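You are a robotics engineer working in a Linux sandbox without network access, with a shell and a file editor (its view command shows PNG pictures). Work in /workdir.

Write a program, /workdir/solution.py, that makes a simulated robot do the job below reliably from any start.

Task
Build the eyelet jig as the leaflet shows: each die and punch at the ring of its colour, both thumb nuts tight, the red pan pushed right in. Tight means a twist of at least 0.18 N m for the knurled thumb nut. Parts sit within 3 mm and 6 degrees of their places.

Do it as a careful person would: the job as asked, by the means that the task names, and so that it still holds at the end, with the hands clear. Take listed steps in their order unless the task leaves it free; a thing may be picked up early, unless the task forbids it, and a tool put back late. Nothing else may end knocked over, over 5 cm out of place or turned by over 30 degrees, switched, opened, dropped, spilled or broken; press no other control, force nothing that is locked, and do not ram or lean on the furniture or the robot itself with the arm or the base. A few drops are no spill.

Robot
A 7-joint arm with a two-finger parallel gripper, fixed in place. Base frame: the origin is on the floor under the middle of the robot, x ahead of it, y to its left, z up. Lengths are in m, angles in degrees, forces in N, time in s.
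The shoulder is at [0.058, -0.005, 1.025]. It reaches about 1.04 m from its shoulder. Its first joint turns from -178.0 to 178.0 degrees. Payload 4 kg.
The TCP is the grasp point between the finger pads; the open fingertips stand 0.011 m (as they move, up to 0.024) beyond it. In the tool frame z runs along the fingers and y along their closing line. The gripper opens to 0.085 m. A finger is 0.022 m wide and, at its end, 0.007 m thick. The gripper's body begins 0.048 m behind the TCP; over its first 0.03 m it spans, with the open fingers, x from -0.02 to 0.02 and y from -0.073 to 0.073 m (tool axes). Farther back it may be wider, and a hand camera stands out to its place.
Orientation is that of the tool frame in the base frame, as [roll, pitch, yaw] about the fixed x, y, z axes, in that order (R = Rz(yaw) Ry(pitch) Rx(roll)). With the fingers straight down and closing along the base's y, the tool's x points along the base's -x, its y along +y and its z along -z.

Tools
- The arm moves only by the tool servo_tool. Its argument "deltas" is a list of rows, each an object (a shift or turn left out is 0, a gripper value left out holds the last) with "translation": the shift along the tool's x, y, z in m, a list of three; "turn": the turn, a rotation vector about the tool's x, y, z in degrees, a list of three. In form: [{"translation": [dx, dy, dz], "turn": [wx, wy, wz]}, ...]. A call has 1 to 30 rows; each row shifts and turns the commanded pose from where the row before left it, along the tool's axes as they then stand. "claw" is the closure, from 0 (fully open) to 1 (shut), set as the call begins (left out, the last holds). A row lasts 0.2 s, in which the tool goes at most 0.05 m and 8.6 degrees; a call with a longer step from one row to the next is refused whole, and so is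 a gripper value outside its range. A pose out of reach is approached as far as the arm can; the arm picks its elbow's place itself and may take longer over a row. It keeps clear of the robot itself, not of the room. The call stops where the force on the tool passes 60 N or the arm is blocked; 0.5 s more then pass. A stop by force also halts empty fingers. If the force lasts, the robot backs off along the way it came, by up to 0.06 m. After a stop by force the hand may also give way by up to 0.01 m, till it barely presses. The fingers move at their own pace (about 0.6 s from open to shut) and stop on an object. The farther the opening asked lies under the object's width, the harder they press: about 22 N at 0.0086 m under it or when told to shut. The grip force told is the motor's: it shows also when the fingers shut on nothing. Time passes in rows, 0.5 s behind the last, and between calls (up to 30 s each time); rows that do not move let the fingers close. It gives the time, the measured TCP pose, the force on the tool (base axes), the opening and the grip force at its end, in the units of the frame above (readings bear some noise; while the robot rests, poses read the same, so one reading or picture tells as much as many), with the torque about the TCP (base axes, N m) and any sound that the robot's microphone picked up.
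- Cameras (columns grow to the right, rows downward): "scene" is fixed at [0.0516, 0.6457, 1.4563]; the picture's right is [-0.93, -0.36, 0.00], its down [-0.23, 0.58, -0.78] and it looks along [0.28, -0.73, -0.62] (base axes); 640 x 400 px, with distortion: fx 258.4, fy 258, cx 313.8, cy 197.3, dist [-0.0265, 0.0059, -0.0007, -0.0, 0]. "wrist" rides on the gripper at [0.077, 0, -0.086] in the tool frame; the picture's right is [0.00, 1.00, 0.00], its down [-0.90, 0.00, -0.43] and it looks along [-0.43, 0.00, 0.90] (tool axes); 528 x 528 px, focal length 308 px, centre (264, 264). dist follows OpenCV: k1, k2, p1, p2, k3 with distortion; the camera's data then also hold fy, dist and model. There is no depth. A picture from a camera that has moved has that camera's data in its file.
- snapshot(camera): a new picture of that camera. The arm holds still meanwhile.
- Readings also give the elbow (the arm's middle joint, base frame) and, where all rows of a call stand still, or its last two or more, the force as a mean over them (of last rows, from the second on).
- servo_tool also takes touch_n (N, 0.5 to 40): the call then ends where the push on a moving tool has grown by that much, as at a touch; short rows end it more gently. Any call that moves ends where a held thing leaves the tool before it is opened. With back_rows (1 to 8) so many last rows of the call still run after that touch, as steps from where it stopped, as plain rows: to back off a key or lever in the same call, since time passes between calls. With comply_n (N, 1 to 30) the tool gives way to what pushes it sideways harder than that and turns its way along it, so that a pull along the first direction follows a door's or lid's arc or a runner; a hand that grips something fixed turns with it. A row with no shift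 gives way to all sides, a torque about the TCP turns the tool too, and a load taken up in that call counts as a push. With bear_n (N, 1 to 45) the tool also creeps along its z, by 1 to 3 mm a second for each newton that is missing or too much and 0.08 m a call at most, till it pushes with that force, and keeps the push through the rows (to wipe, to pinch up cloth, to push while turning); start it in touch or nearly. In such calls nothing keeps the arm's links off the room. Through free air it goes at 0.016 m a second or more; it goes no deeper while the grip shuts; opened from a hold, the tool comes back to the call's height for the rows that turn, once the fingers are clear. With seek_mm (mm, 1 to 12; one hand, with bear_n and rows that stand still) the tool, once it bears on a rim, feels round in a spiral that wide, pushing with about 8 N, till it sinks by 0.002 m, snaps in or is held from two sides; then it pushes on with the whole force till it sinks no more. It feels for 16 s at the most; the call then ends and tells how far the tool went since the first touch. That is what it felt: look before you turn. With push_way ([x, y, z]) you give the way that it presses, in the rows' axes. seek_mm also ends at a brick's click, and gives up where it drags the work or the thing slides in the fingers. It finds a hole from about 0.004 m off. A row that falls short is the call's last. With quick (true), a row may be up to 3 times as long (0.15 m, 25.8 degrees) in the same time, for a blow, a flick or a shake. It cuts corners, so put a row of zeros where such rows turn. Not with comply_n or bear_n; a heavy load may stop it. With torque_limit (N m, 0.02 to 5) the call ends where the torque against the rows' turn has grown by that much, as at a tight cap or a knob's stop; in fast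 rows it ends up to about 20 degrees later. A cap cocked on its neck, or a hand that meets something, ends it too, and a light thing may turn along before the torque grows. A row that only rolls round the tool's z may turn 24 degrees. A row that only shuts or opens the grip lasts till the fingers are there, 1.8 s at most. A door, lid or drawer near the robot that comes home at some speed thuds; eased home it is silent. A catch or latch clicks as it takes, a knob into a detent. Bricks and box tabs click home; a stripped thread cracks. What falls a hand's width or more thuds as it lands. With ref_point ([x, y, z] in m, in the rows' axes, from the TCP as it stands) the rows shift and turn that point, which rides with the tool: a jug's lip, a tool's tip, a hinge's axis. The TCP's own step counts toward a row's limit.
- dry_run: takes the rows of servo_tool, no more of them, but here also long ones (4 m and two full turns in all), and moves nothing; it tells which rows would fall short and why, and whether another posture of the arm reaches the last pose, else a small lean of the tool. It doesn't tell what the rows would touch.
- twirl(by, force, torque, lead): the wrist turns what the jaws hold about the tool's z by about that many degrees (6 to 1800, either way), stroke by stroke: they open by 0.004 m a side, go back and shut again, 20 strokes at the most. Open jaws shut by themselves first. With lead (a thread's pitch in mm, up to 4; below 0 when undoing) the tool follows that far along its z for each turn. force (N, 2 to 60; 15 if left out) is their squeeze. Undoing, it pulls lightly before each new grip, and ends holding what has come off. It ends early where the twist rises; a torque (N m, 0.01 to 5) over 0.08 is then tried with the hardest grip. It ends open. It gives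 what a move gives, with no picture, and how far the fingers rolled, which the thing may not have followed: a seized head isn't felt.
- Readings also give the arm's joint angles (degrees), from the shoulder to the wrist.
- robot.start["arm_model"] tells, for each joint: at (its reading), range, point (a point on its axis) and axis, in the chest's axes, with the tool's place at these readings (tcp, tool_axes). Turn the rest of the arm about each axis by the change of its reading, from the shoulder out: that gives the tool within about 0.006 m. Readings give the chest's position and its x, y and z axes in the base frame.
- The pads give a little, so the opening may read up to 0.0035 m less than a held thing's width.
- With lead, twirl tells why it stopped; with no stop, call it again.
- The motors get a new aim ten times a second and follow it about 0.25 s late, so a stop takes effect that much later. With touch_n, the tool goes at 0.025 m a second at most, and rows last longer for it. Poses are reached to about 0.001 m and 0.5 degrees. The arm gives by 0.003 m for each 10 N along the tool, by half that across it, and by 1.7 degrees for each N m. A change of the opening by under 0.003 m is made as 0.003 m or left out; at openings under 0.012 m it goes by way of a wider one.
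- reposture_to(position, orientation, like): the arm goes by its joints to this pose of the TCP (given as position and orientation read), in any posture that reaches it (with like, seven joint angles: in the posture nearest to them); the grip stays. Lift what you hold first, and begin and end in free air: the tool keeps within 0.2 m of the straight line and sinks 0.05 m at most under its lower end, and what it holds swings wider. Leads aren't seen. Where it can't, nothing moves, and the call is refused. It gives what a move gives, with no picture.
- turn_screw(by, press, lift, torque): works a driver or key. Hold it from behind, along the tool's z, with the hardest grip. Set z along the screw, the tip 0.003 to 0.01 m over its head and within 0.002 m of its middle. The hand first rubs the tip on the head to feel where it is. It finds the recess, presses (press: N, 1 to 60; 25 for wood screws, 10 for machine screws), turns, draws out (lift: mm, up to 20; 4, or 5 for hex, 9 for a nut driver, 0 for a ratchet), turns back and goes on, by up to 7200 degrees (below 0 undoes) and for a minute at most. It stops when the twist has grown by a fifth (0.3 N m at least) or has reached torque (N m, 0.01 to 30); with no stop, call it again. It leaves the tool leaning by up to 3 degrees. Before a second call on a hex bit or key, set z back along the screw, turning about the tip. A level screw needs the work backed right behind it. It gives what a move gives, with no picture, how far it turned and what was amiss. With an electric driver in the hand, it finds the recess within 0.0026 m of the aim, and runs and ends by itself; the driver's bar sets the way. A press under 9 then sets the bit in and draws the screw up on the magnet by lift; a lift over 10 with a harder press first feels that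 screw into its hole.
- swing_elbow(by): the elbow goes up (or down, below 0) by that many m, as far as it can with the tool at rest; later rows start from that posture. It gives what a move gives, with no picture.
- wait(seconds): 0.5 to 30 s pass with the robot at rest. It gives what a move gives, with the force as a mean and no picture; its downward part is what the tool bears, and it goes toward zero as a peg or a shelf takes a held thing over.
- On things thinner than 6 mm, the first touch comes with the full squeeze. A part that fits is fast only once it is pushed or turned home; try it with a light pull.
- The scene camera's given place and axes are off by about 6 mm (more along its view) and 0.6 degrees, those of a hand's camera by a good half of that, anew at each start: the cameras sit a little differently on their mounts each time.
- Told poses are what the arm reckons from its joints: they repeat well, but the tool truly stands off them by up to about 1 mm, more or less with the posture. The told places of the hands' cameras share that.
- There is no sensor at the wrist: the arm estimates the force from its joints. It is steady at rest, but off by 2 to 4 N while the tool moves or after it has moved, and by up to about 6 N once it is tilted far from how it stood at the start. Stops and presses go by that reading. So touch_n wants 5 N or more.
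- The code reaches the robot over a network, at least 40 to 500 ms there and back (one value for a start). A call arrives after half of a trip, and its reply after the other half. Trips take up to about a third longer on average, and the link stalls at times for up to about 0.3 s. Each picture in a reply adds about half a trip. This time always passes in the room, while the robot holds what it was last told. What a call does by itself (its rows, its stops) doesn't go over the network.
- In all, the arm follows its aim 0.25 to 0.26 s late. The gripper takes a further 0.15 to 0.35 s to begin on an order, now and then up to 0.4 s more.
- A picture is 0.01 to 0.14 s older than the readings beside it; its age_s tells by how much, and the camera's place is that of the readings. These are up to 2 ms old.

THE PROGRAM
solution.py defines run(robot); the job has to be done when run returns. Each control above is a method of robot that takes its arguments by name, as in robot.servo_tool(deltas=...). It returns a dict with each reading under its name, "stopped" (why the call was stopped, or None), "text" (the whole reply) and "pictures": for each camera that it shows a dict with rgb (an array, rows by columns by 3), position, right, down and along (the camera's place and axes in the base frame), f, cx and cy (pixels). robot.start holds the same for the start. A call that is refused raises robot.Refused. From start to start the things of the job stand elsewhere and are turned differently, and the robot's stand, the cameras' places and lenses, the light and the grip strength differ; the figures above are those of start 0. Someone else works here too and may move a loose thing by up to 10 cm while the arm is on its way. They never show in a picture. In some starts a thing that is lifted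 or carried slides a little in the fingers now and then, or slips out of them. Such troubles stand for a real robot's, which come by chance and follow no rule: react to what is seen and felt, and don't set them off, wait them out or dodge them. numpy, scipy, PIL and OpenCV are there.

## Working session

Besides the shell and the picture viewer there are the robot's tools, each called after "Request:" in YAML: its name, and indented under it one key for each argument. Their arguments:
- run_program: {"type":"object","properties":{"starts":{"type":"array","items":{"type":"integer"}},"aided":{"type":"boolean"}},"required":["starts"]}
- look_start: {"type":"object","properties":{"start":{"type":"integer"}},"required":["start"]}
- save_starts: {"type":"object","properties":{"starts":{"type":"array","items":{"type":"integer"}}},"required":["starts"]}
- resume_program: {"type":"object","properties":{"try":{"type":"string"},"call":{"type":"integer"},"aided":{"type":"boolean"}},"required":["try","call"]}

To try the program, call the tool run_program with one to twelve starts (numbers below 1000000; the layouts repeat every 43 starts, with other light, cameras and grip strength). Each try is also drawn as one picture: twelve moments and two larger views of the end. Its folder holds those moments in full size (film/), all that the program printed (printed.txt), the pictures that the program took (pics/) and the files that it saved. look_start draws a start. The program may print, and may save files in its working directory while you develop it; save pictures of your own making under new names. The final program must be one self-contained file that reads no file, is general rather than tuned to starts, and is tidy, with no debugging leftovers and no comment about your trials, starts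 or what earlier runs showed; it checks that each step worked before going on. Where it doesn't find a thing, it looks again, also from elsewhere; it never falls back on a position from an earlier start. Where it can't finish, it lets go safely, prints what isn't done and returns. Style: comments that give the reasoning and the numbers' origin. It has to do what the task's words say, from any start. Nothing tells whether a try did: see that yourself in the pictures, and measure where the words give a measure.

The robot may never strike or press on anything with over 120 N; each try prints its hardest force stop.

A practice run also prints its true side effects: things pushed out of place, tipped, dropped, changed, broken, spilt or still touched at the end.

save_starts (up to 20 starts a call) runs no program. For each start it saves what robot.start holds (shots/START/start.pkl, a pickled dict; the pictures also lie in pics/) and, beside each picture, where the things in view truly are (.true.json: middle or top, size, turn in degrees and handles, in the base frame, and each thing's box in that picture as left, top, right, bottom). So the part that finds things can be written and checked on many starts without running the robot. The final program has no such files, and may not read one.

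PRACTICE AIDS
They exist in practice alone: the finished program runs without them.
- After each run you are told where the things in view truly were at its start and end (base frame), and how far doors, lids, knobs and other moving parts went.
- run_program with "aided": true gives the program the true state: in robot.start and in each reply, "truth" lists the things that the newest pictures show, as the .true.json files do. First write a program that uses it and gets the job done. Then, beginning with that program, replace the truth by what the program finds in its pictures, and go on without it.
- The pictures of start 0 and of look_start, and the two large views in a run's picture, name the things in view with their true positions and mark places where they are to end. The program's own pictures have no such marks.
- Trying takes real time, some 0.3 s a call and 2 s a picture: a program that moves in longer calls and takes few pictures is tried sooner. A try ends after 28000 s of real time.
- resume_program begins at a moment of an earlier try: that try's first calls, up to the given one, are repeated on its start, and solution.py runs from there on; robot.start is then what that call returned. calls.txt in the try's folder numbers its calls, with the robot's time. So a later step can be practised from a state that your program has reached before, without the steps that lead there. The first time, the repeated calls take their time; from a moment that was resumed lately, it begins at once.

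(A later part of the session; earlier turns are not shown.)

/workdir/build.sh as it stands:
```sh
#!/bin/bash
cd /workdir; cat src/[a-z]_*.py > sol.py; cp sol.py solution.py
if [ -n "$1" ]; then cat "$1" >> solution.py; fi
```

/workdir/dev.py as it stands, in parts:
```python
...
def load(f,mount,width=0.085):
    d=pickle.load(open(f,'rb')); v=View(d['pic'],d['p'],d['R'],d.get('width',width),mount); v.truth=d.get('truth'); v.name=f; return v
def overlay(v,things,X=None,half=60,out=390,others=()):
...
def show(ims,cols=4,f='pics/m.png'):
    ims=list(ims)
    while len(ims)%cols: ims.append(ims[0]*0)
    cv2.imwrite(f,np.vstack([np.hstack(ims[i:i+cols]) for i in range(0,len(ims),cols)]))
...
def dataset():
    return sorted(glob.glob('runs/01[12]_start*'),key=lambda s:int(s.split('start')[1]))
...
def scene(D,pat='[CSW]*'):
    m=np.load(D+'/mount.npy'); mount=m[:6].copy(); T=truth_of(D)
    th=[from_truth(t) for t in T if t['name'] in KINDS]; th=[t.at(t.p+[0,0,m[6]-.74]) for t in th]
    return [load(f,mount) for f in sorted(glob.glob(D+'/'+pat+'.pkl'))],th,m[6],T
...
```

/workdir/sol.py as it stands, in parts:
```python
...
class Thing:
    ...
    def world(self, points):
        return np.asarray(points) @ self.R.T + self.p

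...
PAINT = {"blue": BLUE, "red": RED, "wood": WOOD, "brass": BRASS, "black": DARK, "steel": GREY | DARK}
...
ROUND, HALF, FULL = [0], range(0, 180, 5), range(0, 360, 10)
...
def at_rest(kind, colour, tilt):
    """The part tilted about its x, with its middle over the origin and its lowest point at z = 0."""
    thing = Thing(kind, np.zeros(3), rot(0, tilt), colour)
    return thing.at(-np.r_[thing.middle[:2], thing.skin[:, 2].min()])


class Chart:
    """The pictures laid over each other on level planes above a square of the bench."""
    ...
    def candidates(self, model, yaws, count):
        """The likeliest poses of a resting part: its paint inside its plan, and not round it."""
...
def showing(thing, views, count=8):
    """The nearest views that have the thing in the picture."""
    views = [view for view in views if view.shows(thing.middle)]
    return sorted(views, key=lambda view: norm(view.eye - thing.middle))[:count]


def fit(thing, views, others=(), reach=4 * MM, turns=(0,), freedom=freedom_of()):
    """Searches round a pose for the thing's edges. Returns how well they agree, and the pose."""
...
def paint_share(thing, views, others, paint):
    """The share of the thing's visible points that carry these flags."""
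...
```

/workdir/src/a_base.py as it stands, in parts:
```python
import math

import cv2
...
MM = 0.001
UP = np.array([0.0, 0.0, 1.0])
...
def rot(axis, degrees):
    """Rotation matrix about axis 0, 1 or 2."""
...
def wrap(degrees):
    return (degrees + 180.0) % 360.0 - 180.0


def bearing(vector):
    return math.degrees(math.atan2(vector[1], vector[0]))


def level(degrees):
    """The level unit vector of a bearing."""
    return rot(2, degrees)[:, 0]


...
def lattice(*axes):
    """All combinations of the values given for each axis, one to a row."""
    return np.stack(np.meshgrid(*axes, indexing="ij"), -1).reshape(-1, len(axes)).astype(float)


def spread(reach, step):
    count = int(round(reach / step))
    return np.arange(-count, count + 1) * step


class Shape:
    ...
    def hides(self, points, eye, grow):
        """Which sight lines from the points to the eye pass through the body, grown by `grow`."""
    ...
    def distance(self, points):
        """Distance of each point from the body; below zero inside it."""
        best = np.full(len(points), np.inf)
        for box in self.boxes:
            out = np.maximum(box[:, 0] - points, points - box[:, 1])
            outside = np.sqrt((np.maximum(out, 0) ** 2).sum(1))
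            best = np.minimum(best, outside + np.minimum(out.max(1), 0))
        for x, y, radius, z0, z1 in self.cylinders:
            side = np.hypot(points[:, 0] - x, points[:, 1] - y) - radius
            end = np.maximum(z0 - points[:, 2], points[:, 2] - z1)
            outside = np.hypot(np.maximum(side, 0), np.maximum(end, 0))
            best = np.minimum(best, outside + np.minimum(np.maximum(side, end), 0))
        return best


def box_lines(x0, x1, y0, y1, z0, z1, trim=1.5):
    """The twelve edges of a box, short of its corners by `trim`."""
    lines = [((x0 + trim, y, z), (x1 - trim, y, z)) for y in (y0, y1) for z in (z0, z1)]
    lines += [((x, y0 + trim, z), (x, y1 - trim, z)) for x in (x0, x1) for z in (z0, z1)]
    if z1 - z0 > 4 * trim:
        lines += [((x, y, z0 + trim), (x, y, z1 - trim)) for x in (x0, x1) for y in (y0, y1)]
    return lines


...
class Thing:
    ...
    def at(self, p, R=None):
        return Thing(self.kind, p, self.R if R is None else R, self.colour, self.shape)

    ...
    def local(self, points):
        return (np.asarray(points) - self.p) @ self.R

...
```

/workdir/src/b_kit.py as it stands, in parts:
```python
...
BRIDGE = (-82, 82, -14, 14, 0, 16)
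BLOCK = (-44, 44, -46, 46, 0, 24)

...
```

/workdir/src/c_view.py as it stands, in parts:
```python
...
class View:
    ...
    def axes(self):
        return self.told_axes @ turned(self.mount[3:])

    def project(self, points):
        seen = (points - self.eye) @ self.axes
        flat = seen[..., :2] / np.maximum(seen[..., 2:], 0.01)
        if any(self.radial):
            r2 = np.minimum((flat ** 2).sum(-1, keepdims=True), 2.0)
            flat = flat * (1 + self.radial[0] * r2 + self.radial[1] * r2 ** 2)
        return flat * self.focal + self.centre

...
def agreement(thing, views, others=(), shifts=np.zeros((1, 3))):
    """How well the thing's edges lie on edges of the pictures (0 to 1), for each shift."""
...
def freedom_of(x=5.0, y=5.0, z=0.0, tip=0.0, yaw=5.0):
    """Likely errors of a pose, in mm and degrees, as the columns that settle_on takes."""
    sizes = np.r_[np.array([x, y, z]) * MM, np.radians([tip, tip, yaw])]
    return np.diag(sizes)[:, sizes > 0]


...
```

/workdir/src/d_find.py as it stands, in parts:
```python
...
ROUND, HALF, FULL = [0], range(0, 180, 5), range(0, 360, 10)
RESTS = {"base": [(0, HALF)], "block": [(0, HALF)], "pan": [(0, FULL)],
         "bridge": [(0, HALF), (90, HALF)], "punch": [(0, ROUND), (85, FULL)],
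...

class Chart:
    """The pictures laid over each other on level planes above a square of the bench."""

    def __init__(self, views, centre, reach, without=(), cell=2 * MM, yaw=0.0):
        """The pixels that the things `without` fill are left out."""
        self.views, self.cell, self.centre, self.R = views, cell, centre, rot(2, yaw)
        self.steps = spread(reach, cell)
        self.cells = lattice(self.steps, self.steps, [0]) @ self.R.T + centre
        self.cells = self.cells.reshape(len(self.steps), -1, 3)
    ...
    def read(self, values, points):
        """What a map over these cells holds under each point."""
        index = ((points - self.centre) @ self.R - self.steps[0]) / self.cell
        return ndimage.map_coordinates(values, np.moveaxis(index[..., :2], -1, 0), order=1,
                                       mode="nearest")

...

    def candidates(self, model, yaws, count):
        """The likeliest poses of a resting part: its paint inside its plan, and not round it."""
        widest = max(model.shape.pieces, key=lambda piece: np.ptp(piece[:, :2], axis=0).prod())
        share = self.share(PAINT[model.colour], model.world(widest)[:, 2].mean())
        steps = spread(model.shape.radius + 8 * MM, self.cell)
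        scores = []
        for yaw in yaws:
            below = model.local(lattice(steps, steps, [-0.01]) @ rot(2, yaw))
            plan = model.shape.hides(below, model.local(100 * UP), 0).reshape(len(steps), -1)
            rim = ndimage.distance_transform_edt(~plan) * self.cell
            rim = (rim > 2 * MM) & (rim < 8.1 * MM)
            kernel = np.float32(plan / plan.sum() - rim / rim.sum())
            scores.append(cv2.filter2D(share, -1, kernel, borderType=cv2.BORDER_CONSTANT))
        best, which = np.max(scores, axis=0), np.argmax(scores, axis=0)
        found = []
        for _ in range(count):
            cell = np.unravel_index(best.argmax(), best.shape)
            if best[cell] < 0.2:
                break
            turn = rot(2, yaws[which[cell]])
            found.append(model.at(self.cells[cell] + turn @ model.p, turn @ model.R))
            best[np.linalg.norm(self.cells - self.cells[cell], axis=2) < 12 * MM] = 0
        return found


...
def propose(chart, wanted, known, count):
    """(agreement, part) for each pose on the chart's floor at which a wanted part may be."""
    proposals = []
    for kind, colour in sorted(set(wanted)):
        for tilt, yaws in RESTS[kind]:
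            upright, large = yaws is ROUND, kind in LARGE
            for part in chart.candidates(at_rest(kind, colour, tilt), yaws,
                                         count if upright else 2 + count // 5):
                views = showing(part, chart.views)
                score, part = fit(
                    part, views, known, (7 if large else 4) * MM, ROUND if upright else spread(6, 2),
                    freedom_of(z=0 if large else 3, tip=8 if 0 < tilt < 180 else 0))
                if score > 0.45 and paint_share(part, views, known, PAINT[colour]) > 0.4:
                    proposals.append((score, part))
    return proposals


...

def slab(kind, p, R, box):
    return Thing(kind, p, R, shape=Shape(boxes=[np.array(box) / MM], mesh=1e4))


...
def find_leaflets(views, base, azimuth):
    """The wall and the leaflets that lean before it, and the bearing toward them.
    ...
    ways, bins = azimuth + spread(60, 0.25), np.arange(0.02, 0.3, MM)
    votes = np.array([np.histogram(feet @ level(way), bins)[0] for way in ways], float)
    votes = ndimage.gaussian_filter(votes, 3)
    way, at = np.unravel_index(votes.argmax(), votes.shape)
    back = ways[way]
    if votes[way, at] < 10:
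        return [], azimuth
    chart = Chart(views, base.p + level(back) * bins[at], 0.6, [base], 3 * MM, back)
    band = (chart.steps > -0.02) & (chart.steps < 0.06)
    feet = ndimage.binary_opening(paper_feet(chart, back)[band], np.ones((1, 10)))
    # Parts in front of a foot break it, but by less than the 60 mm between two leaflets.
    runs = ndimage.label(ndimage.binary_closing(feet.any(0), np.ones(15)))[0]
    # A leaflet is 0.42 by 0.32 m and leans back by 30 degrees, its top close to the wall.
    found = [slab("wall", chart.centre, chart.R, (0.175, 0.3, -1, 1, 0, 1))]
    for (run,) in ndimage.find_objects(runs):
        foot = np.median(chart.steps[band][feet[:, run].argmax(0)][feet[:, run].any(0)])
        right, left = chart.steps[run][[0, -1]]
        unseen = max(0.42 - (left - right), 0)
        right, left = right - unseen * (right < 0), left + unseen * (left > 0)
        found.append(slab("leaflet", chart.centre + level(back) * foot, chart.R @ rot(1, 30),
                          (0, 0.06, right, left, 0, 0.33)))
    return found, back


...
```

View /workdir/pics/m.png

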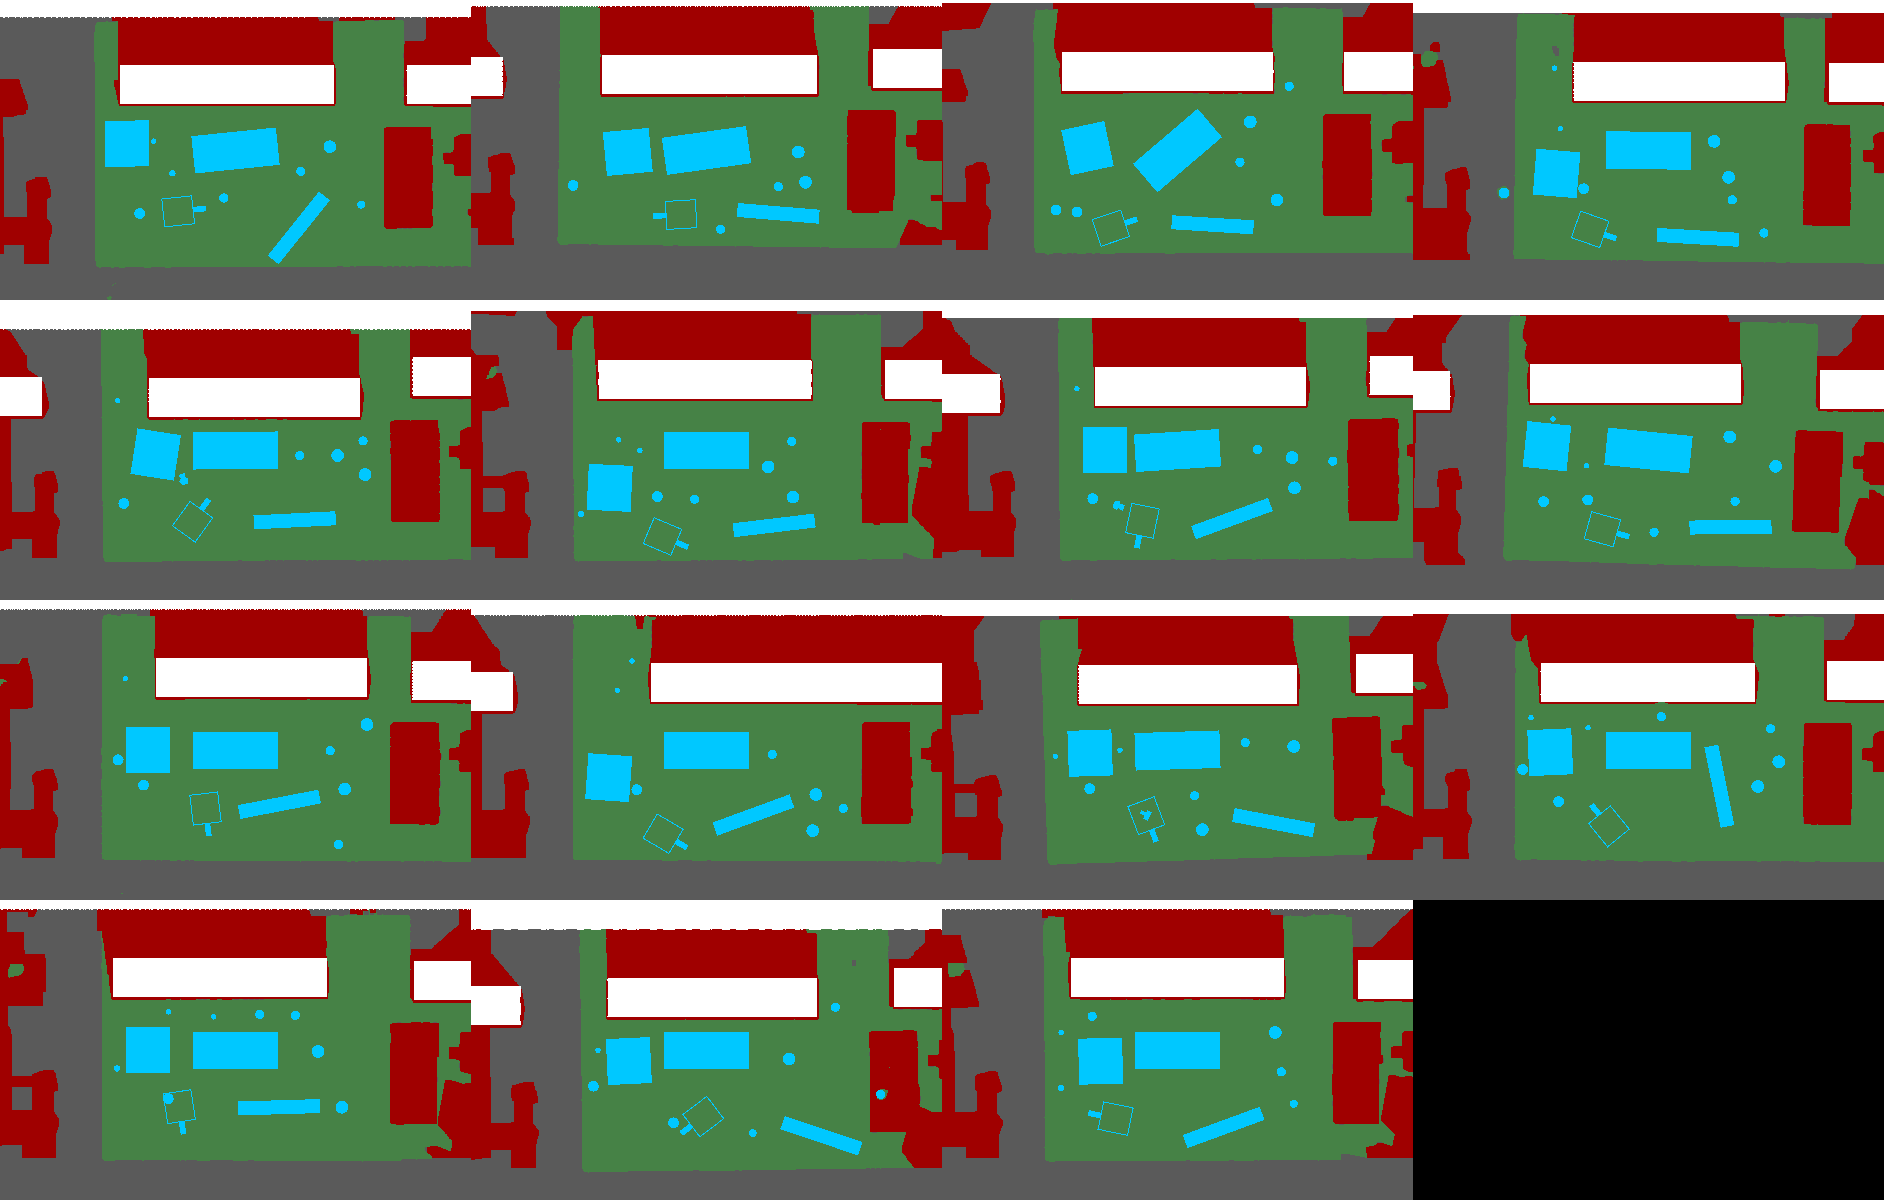

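```bash
cd /workdir && cat > t9.py <<'EOF'
from dev import *
D='runs/012_start83'
V,th,z,T=scene(D); F=pickle.load(open(D+'/found.pk','rb')); L=F['L']; b=F['things'][0]
for t in th: print(t,(t.p-b.p)*1000)
ims=[]
for c in [t for t in th if t.kind=='spacer']+[F['things'][-1]]:
    vs=showing(c,V); big=F['things'][:4]+L; a,c2=fit(c,vs,big,freedom=freedom_of(z=3)); print(len(vs),a,(c2.p-c.p)*1000,paint_share(c2,vs,big,PAINT[c.colour]),[round(agreement(c2,[v],big)[0],2) for v in vs])
    ims+=[overlay(v,[c2],c.middle,36,240,big) for v in (vs*6)[:6]]
ch=Chart(V,b.p,.38,L[1:]); print([((c.p-b.p)[:2]*1000).round() for c in ch.candidates(at_rest('spacer','steel',0),ROUND,40)])
show(ims,6)
EOF
python t9.py
```

```text
base [ 0.84 -1.14  0.  ]
pan [-132.15    7.09   -0.25]
brass die [-143.41   67.08   -0.35]
brass punch [  2.59 216.08   1.25]
black die [-68.41 226.08  -0.35]
black punch [  7.59 131.08   6.25]
bridge [-172.41 -228.92    0.  ]
spacer [ 143.59 -295.92    0.1 ]
spacer [  84.59 -259.92    0.1 ]
nut [-165.41  -91.92    0.  ]
nut [ -18.41 -165.92    0.  ]
block [-19.41 155.08   0.  ]
7 0.6071748778998565 [-0.08  0.98 -1.22] 0.9930555555555556 [np.float64(0.65), np.float64(0.77), np.float64(0.0), np.float64(0.04), np.float64(0.79), np.float64(0.5), np.float64(0.14)]
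7 0.7460663847832356 [-0.49  1.29 -0.72] 0.9898477157360406 [np.float64(0.7), np.float64(0.72), np.float64(0.76), np.float64(0.69), np.float64(0.7), np.float64(0.63), np.float64(0.34)]
2 0.6300574159139932 [-2.23  3.02  8.13] 0.9836065573770492 [np.float64(0.63), np.float64(0.0)]
[array([-164.,  -90.]), array([ -18., -164.]), array([-166.,  374.]), array([-68., 224.]), array([ -40., -352.]), array([  84., -258.]), array([-142., -160.]), array([-132.,  372.]), array([-154., -156.]), array([-220.,  372.]), array([-146., -350.]), array([ 144., -296.]), array([  14., -354.]), array([ -92., -350.]), array([ 32., 372.]), array([ 174., -372.]), array([-372.,  372.]), array([-252.,  374.]), array([-108.,  372.]), array([-84., 374.]), array([-192., -300.]), array([-204.,  372.]), array([-62., 372.]), array([ 156., -296.]), array([ 372., -182.]), array([ 372., -372.]), array([-246., -226.]), array([-264.,  372.]), array([-372.,  -44.]), array([-372., -192.]), array([ 198., -372.]), array([-202., -292.]), array([176., 196.]), array([ 372., -338.]), array([ 134., -288.]), array([372., 214.]), array([  88., -270.]), array([ 194., -222.]), array([242., 208.]), array([-32., 100.])]
```

View /workdir/pics/m.png

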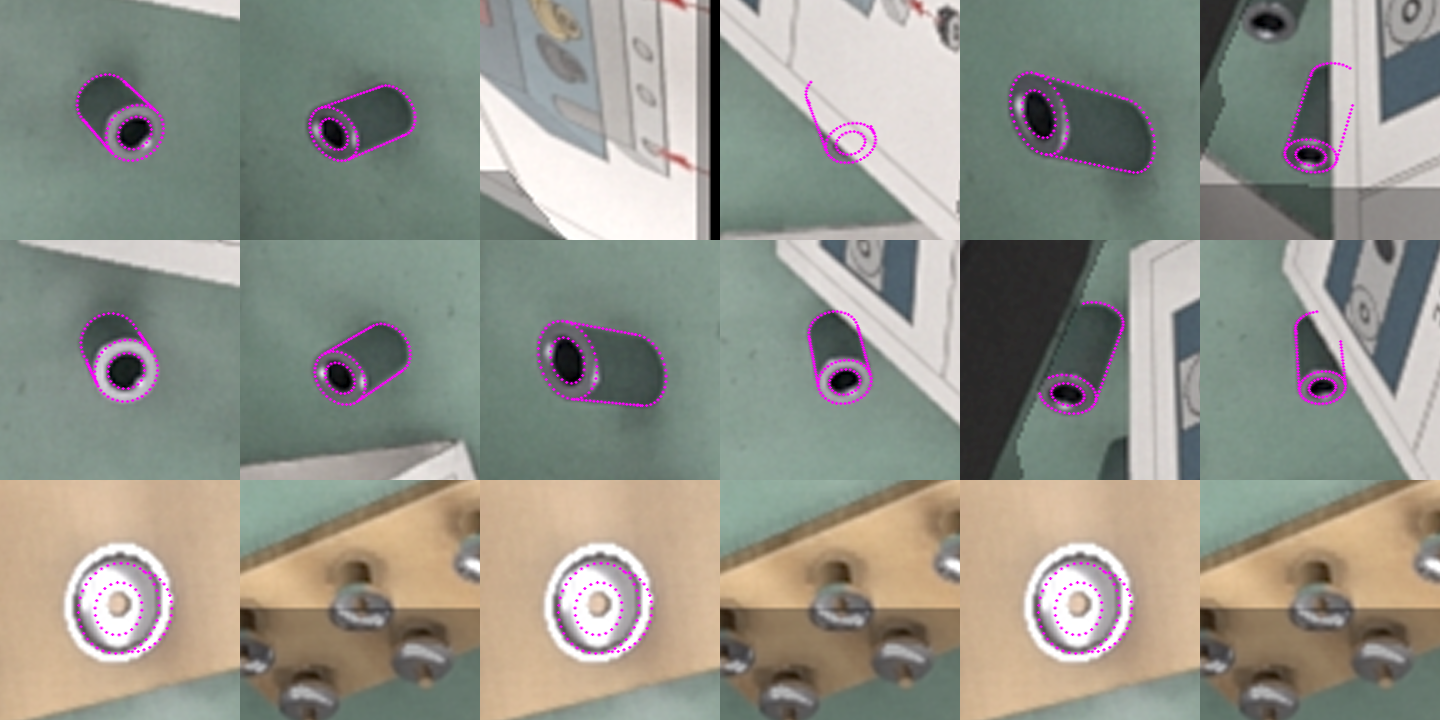

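```bash
cd /workdir && cat > t9.py <<'EOF'
from dev import *
ims=[]
for D,fs in (('runs/012_start83',('S01','S04','S11')),('runs/011_start69',('S00','S03','S14'))):
    V,th,z,T=scene(D); F=pickle.load(open(D+'/found.pk','rb')); L=F['L']
    for v in V:
        if v.name[-7:-4] in fs:
            im=v.rgb[:,:,::-1].copy()
            for l in L[1:]:
                b=l.shape.boxes[0]; c=l.world([[0,b[1,0],.25],[0,b[1,0],0],[0,b[1,1],0],[0,b[1,1],.25]])
                P=np.vstack([np.linspace(c[i],c[i+1],60) for i in range(3)]); P=P[((P-v.eye)@v.axes)[:,2]>.03]
                for u in v.project(P): cv2.circle(im,tuple(np.round(u).astype(int)),1,(255,0,255),-1)
            ims.append(im)
show(ims,3)
EOF
python t9.py
```

```text
(no output)
```

View /workdir/pics/m.png

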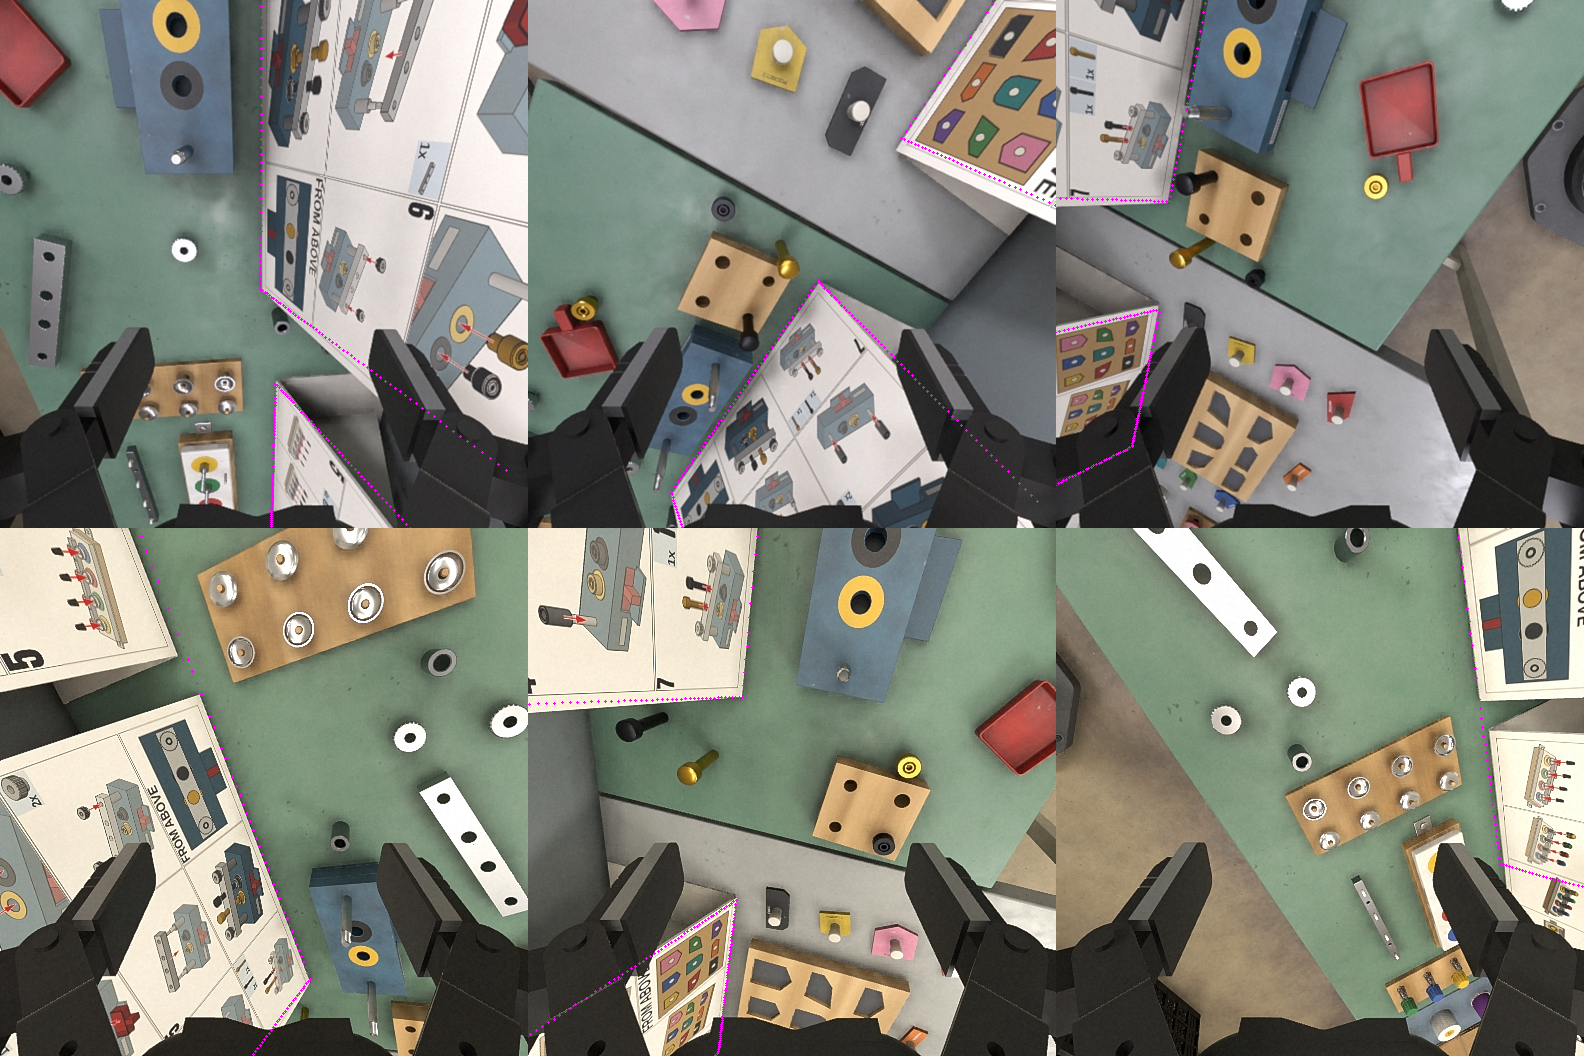

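```bash
cd /workdir && python - <<'EOF'
s=open('/workdir/src/a_base.py').read()
s=s.replace("import math\n","import functools\nimport math\n")
a=s.index("        best = np.full(len(points), np.inf)"); b=s.index("def box_lines")
s=s[:a]+'''        points = points[:, None]
        x, y, radius, z0, z1 = self.cylinders.T
        side = np.hypot(points[..., 0] - x, points[..., 1] - y) - radius
        end = np.maximum(z0 - points[..., 2], points[..., 2] - z1)
        out = np.concatenate([np.maximum(self.boxes[..., 0] - points, points - self.boxes[..., 1]),
                              np.dstack([side, end, np.minimum(side, end).clip(max=0)])], axis=1)
        outside = np.maximum(out, 0)
        return (np.sqrt(np.einsum("ijk,ijk->ij", outside, outside)) + out.max(2).clip(max=0)).min(1)


'''+s[b:]
open('/workdir/src/a_base.py','w').write(s)
s=open('/workdir/src/b_kit.py').read()
s=s.replace("BLOCK = (-44, 44, -46, 46, 0, 24)","BLOCK = (-45, 45, -45, 45, 0, 24)")
open('/workdir/src/b_kit.py','w').write(s)

s=open('/workdir/src/d_find.py').read()
s=s.replace('''    def candidates(self, model, yaws, count):''','''    def candidates(self, kind, colour, tilt, yaws, count):''')
a=s.index('        """The likeliest poses'); b=s.index("        best, which = ")
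s=s[:a]+'''        """The likeliest (score, pose) of a resting part: its paint in its plan and not round it."""
        model = at_rest(kind, colour, tilt)
        widest = max(model.shape.pieces, key=lambda piece: np.ptp(piece[:, :2], axis=0).prod())
        share = self.share(PAINT[colour], model.world(widest)[:, 2].mean())
        scores = [cv2.filter2D(share, -1, stencil(kind, tilt, yaw, self.cell),
                               borderType=cv2.BORDER_REPLICATE) for yaw in yaws]
'''+s[b:]
s=s.replace("found.append(model.at(self.cells[cell] + turn @ model.p, turn @ model.R))","found.append((best[cell], model.at(self.cells[cell] + turn @ model.p, turn @ model.R)))")
s=s.replace('''class Chart:''','''@functools.cache
def stencil(kind, tilt, yaw, cell):
    """A filter that takes the mean over a resting part's plan, less the mean over a rim round it."""
    model = at_rest(kind, None, tilt)
    steps = spread(model.shape.radius + 4 * cell, cell)
    below = model.local(lattice(steps, steps, [-0.01]) @ rot(2, yaw))
    plan = model.shape.hides(below, model.local(100 * UP), 0).reshape(len(steps), -1)
    rim = ndimage.distance_transform_edt(~plan)
    rim = (rim > 1) & (rim <= 4)
    return np.float32(plan / plan.sum() - rim / rim.sum())


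class Chart:''')
s=s.replace('''            for part in chart.candidates(at_rest(kind, colour, tilt), yaws,
                                         count if upright else 2 + count // 5):''','''            for _, part in chart.candidates(kind, colour, tilt, yaws,
                                            count if upright else 2 + count // 5):''')
s=s.replace("                    proposals.append((score, part))","                    # One picture alone is easily fooled by something else that is round.\n                    proposals.append((score * (0.7 if len(views) < 3 else 1), part))")
s=s.replace('"base": [(0, HALF)], "block": [(0, HALF)]','"base": [(0, FULL)], "block": [(0, HALF[:18])]')
s=s.replace("(chart.steps > -0.02) & (chart.steps < 0.06)","(chart.steps > -0.045) & (chart.steps < 0.06)")
s=s.replace('''    runs = ndimage.label(ndimage.binary_closing(feet.any(0), np.ones(15)))[0]''','''    runs = ndimage.binary_closing(feet.any(0), np.ones(11))
    runs = ndimage.label(ndimage.binary_opening(runs, np.ones(30)))[0]''').replace("but by less than the 60 mm between two leaflets.","but by less than the gap between two leaflets.")
s=s.replace("right, left = chart.steps[run][[0, -1]]","right, left = chart.steps[run][[0, -1]] + (-4 * MM, 4 * MM)")
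s=s.replace('''def slab(''','''def spot_base(view):
    """The base in one picture, or None. Its known size tells how far below it the bench is."""
    seeds = []
    for depth in np.arange(0.25, 0.65, 0.02):
        centre = view.eye - view.axes[:, 2] * depth / view.axes[2, 2]
        seeds += Chart([view], centre, depth, cell=5 * MM).candidates("base", "blue", 0, FULL, 1)
    seeds = [seed for _, seed in sorted(seeds, key=lambda seed: -seed[0])[:5]]
    fits = [fit(seed, [view], (), 8 * MM, spread(6, 2), freedom_of(10, 10, 10)) for seed in seeds]
    score, base = max(fits, key=lambda found: found[0], default=(0, None))
    return base if score > 0.55 else None


def slab(''')
open('/workdir/src/d_find.py','w').write(s)
EOF
./build.sh
cat > t10.py <<'EOF'
from dev import *
import time
for D in dataset():
    V,th,z,T=scene(D,'C0'); b=[t for t in th if t.kind=='base'][0]; m=np.zeros(6)
    for f in sorted(glob.glob(D+'/W?.pkl')):
        v=load(f,m); t0=time.time(); s=spot_base(v)
        if s is None: print(f,None); continue
        L,back=find_leaflets([v],s,bearing(s.p-[.058,0,0])); F=pickle.load(open(D+'/found.pk','rb'))
        print(f[9:],(s.p-b.p)*1000,round(wrap(s.yaw-b.yaw),1),agreement(s,[v]),round(back-F['back'],1),[(l.p-F['L'][0].p)@level(back)*1000//1 for l in L],round(time.time()-t0,1))
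EOF
python t10.py
```

```text
start43/W0.pkl [-0.71 -0.17 -0.15] -0.0 [0.83] 0.7 [np.float64(0.0), np.float64(-3.0)] 1.5
start45/W0.pkl [-2.09  1.83 -2.46] -0.6 [0.78] -0.1 [np.float64(-3.0), np.float64(-6.0)] 1.5
start47/W0.pkl [4.23 1.16 0.72] -0.6 [0.79] 0.0 [np.float64(3.0), np.float64(0.0)] 1.5
start48/W0.pkl [-1.97  3.   -3.81] 0.3 [0.78] 0.2 [np.float64(-2.0), np.float64(-5.0)] 1.5
start55/W0.pkl [-0.27 -0.07 -2.21] -0.1 [0.82] -0.0 [np.float64(2.0), np.float64(25.0), np.float64(2.0)] 1.5
start56/W0.pkl [-0.58  1.53 -2.26] -0.0 [0.79] -0.1 [np.float64(-1.0), np.float64(-4.0)] 1.5
start64/W0.pkl [-1.85  4.08  2.56] 0.7 [0.8] 0.4 [np.float64(1.0), np.float64(-2.0)] 1.5
start67/W0.pkl [-2.26  2.71 -8.45] -0.2 [0.72] 0.0 [np.float64(-2.0), np.float64(-5.0)] 1.5
start68/W0.pkl [-0.66  3.86  2.81] -0.3 [0.76] -0.2 [np.float64(-1.0), np.float64(-1.0)] 1.5
runs/011_start69/W0.pkl None
start71/W0.pkl [ 0.62 -2.69  2.83] -0.0 [0.75] 0.2 [np.float64(1.0), np.float64(-2.0)] 1.5
runs/011_start79/W0.pkl None
start79/W1.pkl [-4.02  4.29  1.55] -0.2 [0.77] -0.4 [np.float64(1.0), np.float64(4.0), np.float64(-2.0)] 1.5
start81/W0.pkl [ 4.03 -0.36  0.43] 0.2 [0.71] 0.1 [np.float64(4.0), np.float64(1.0)] 1.5
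start83/W0.pkl [-3.08  5.04  0.48] 0.3 [0.8] 0.4 [np.float64(-3.0), np.float64(-6.0)] 1.4
start85/W0.pkl [-2.38 -1.71  2.5 ] 0.2 [0.77] 0.2 [np.float64(-1.0), np.float64(-4.0)] 1.4
```

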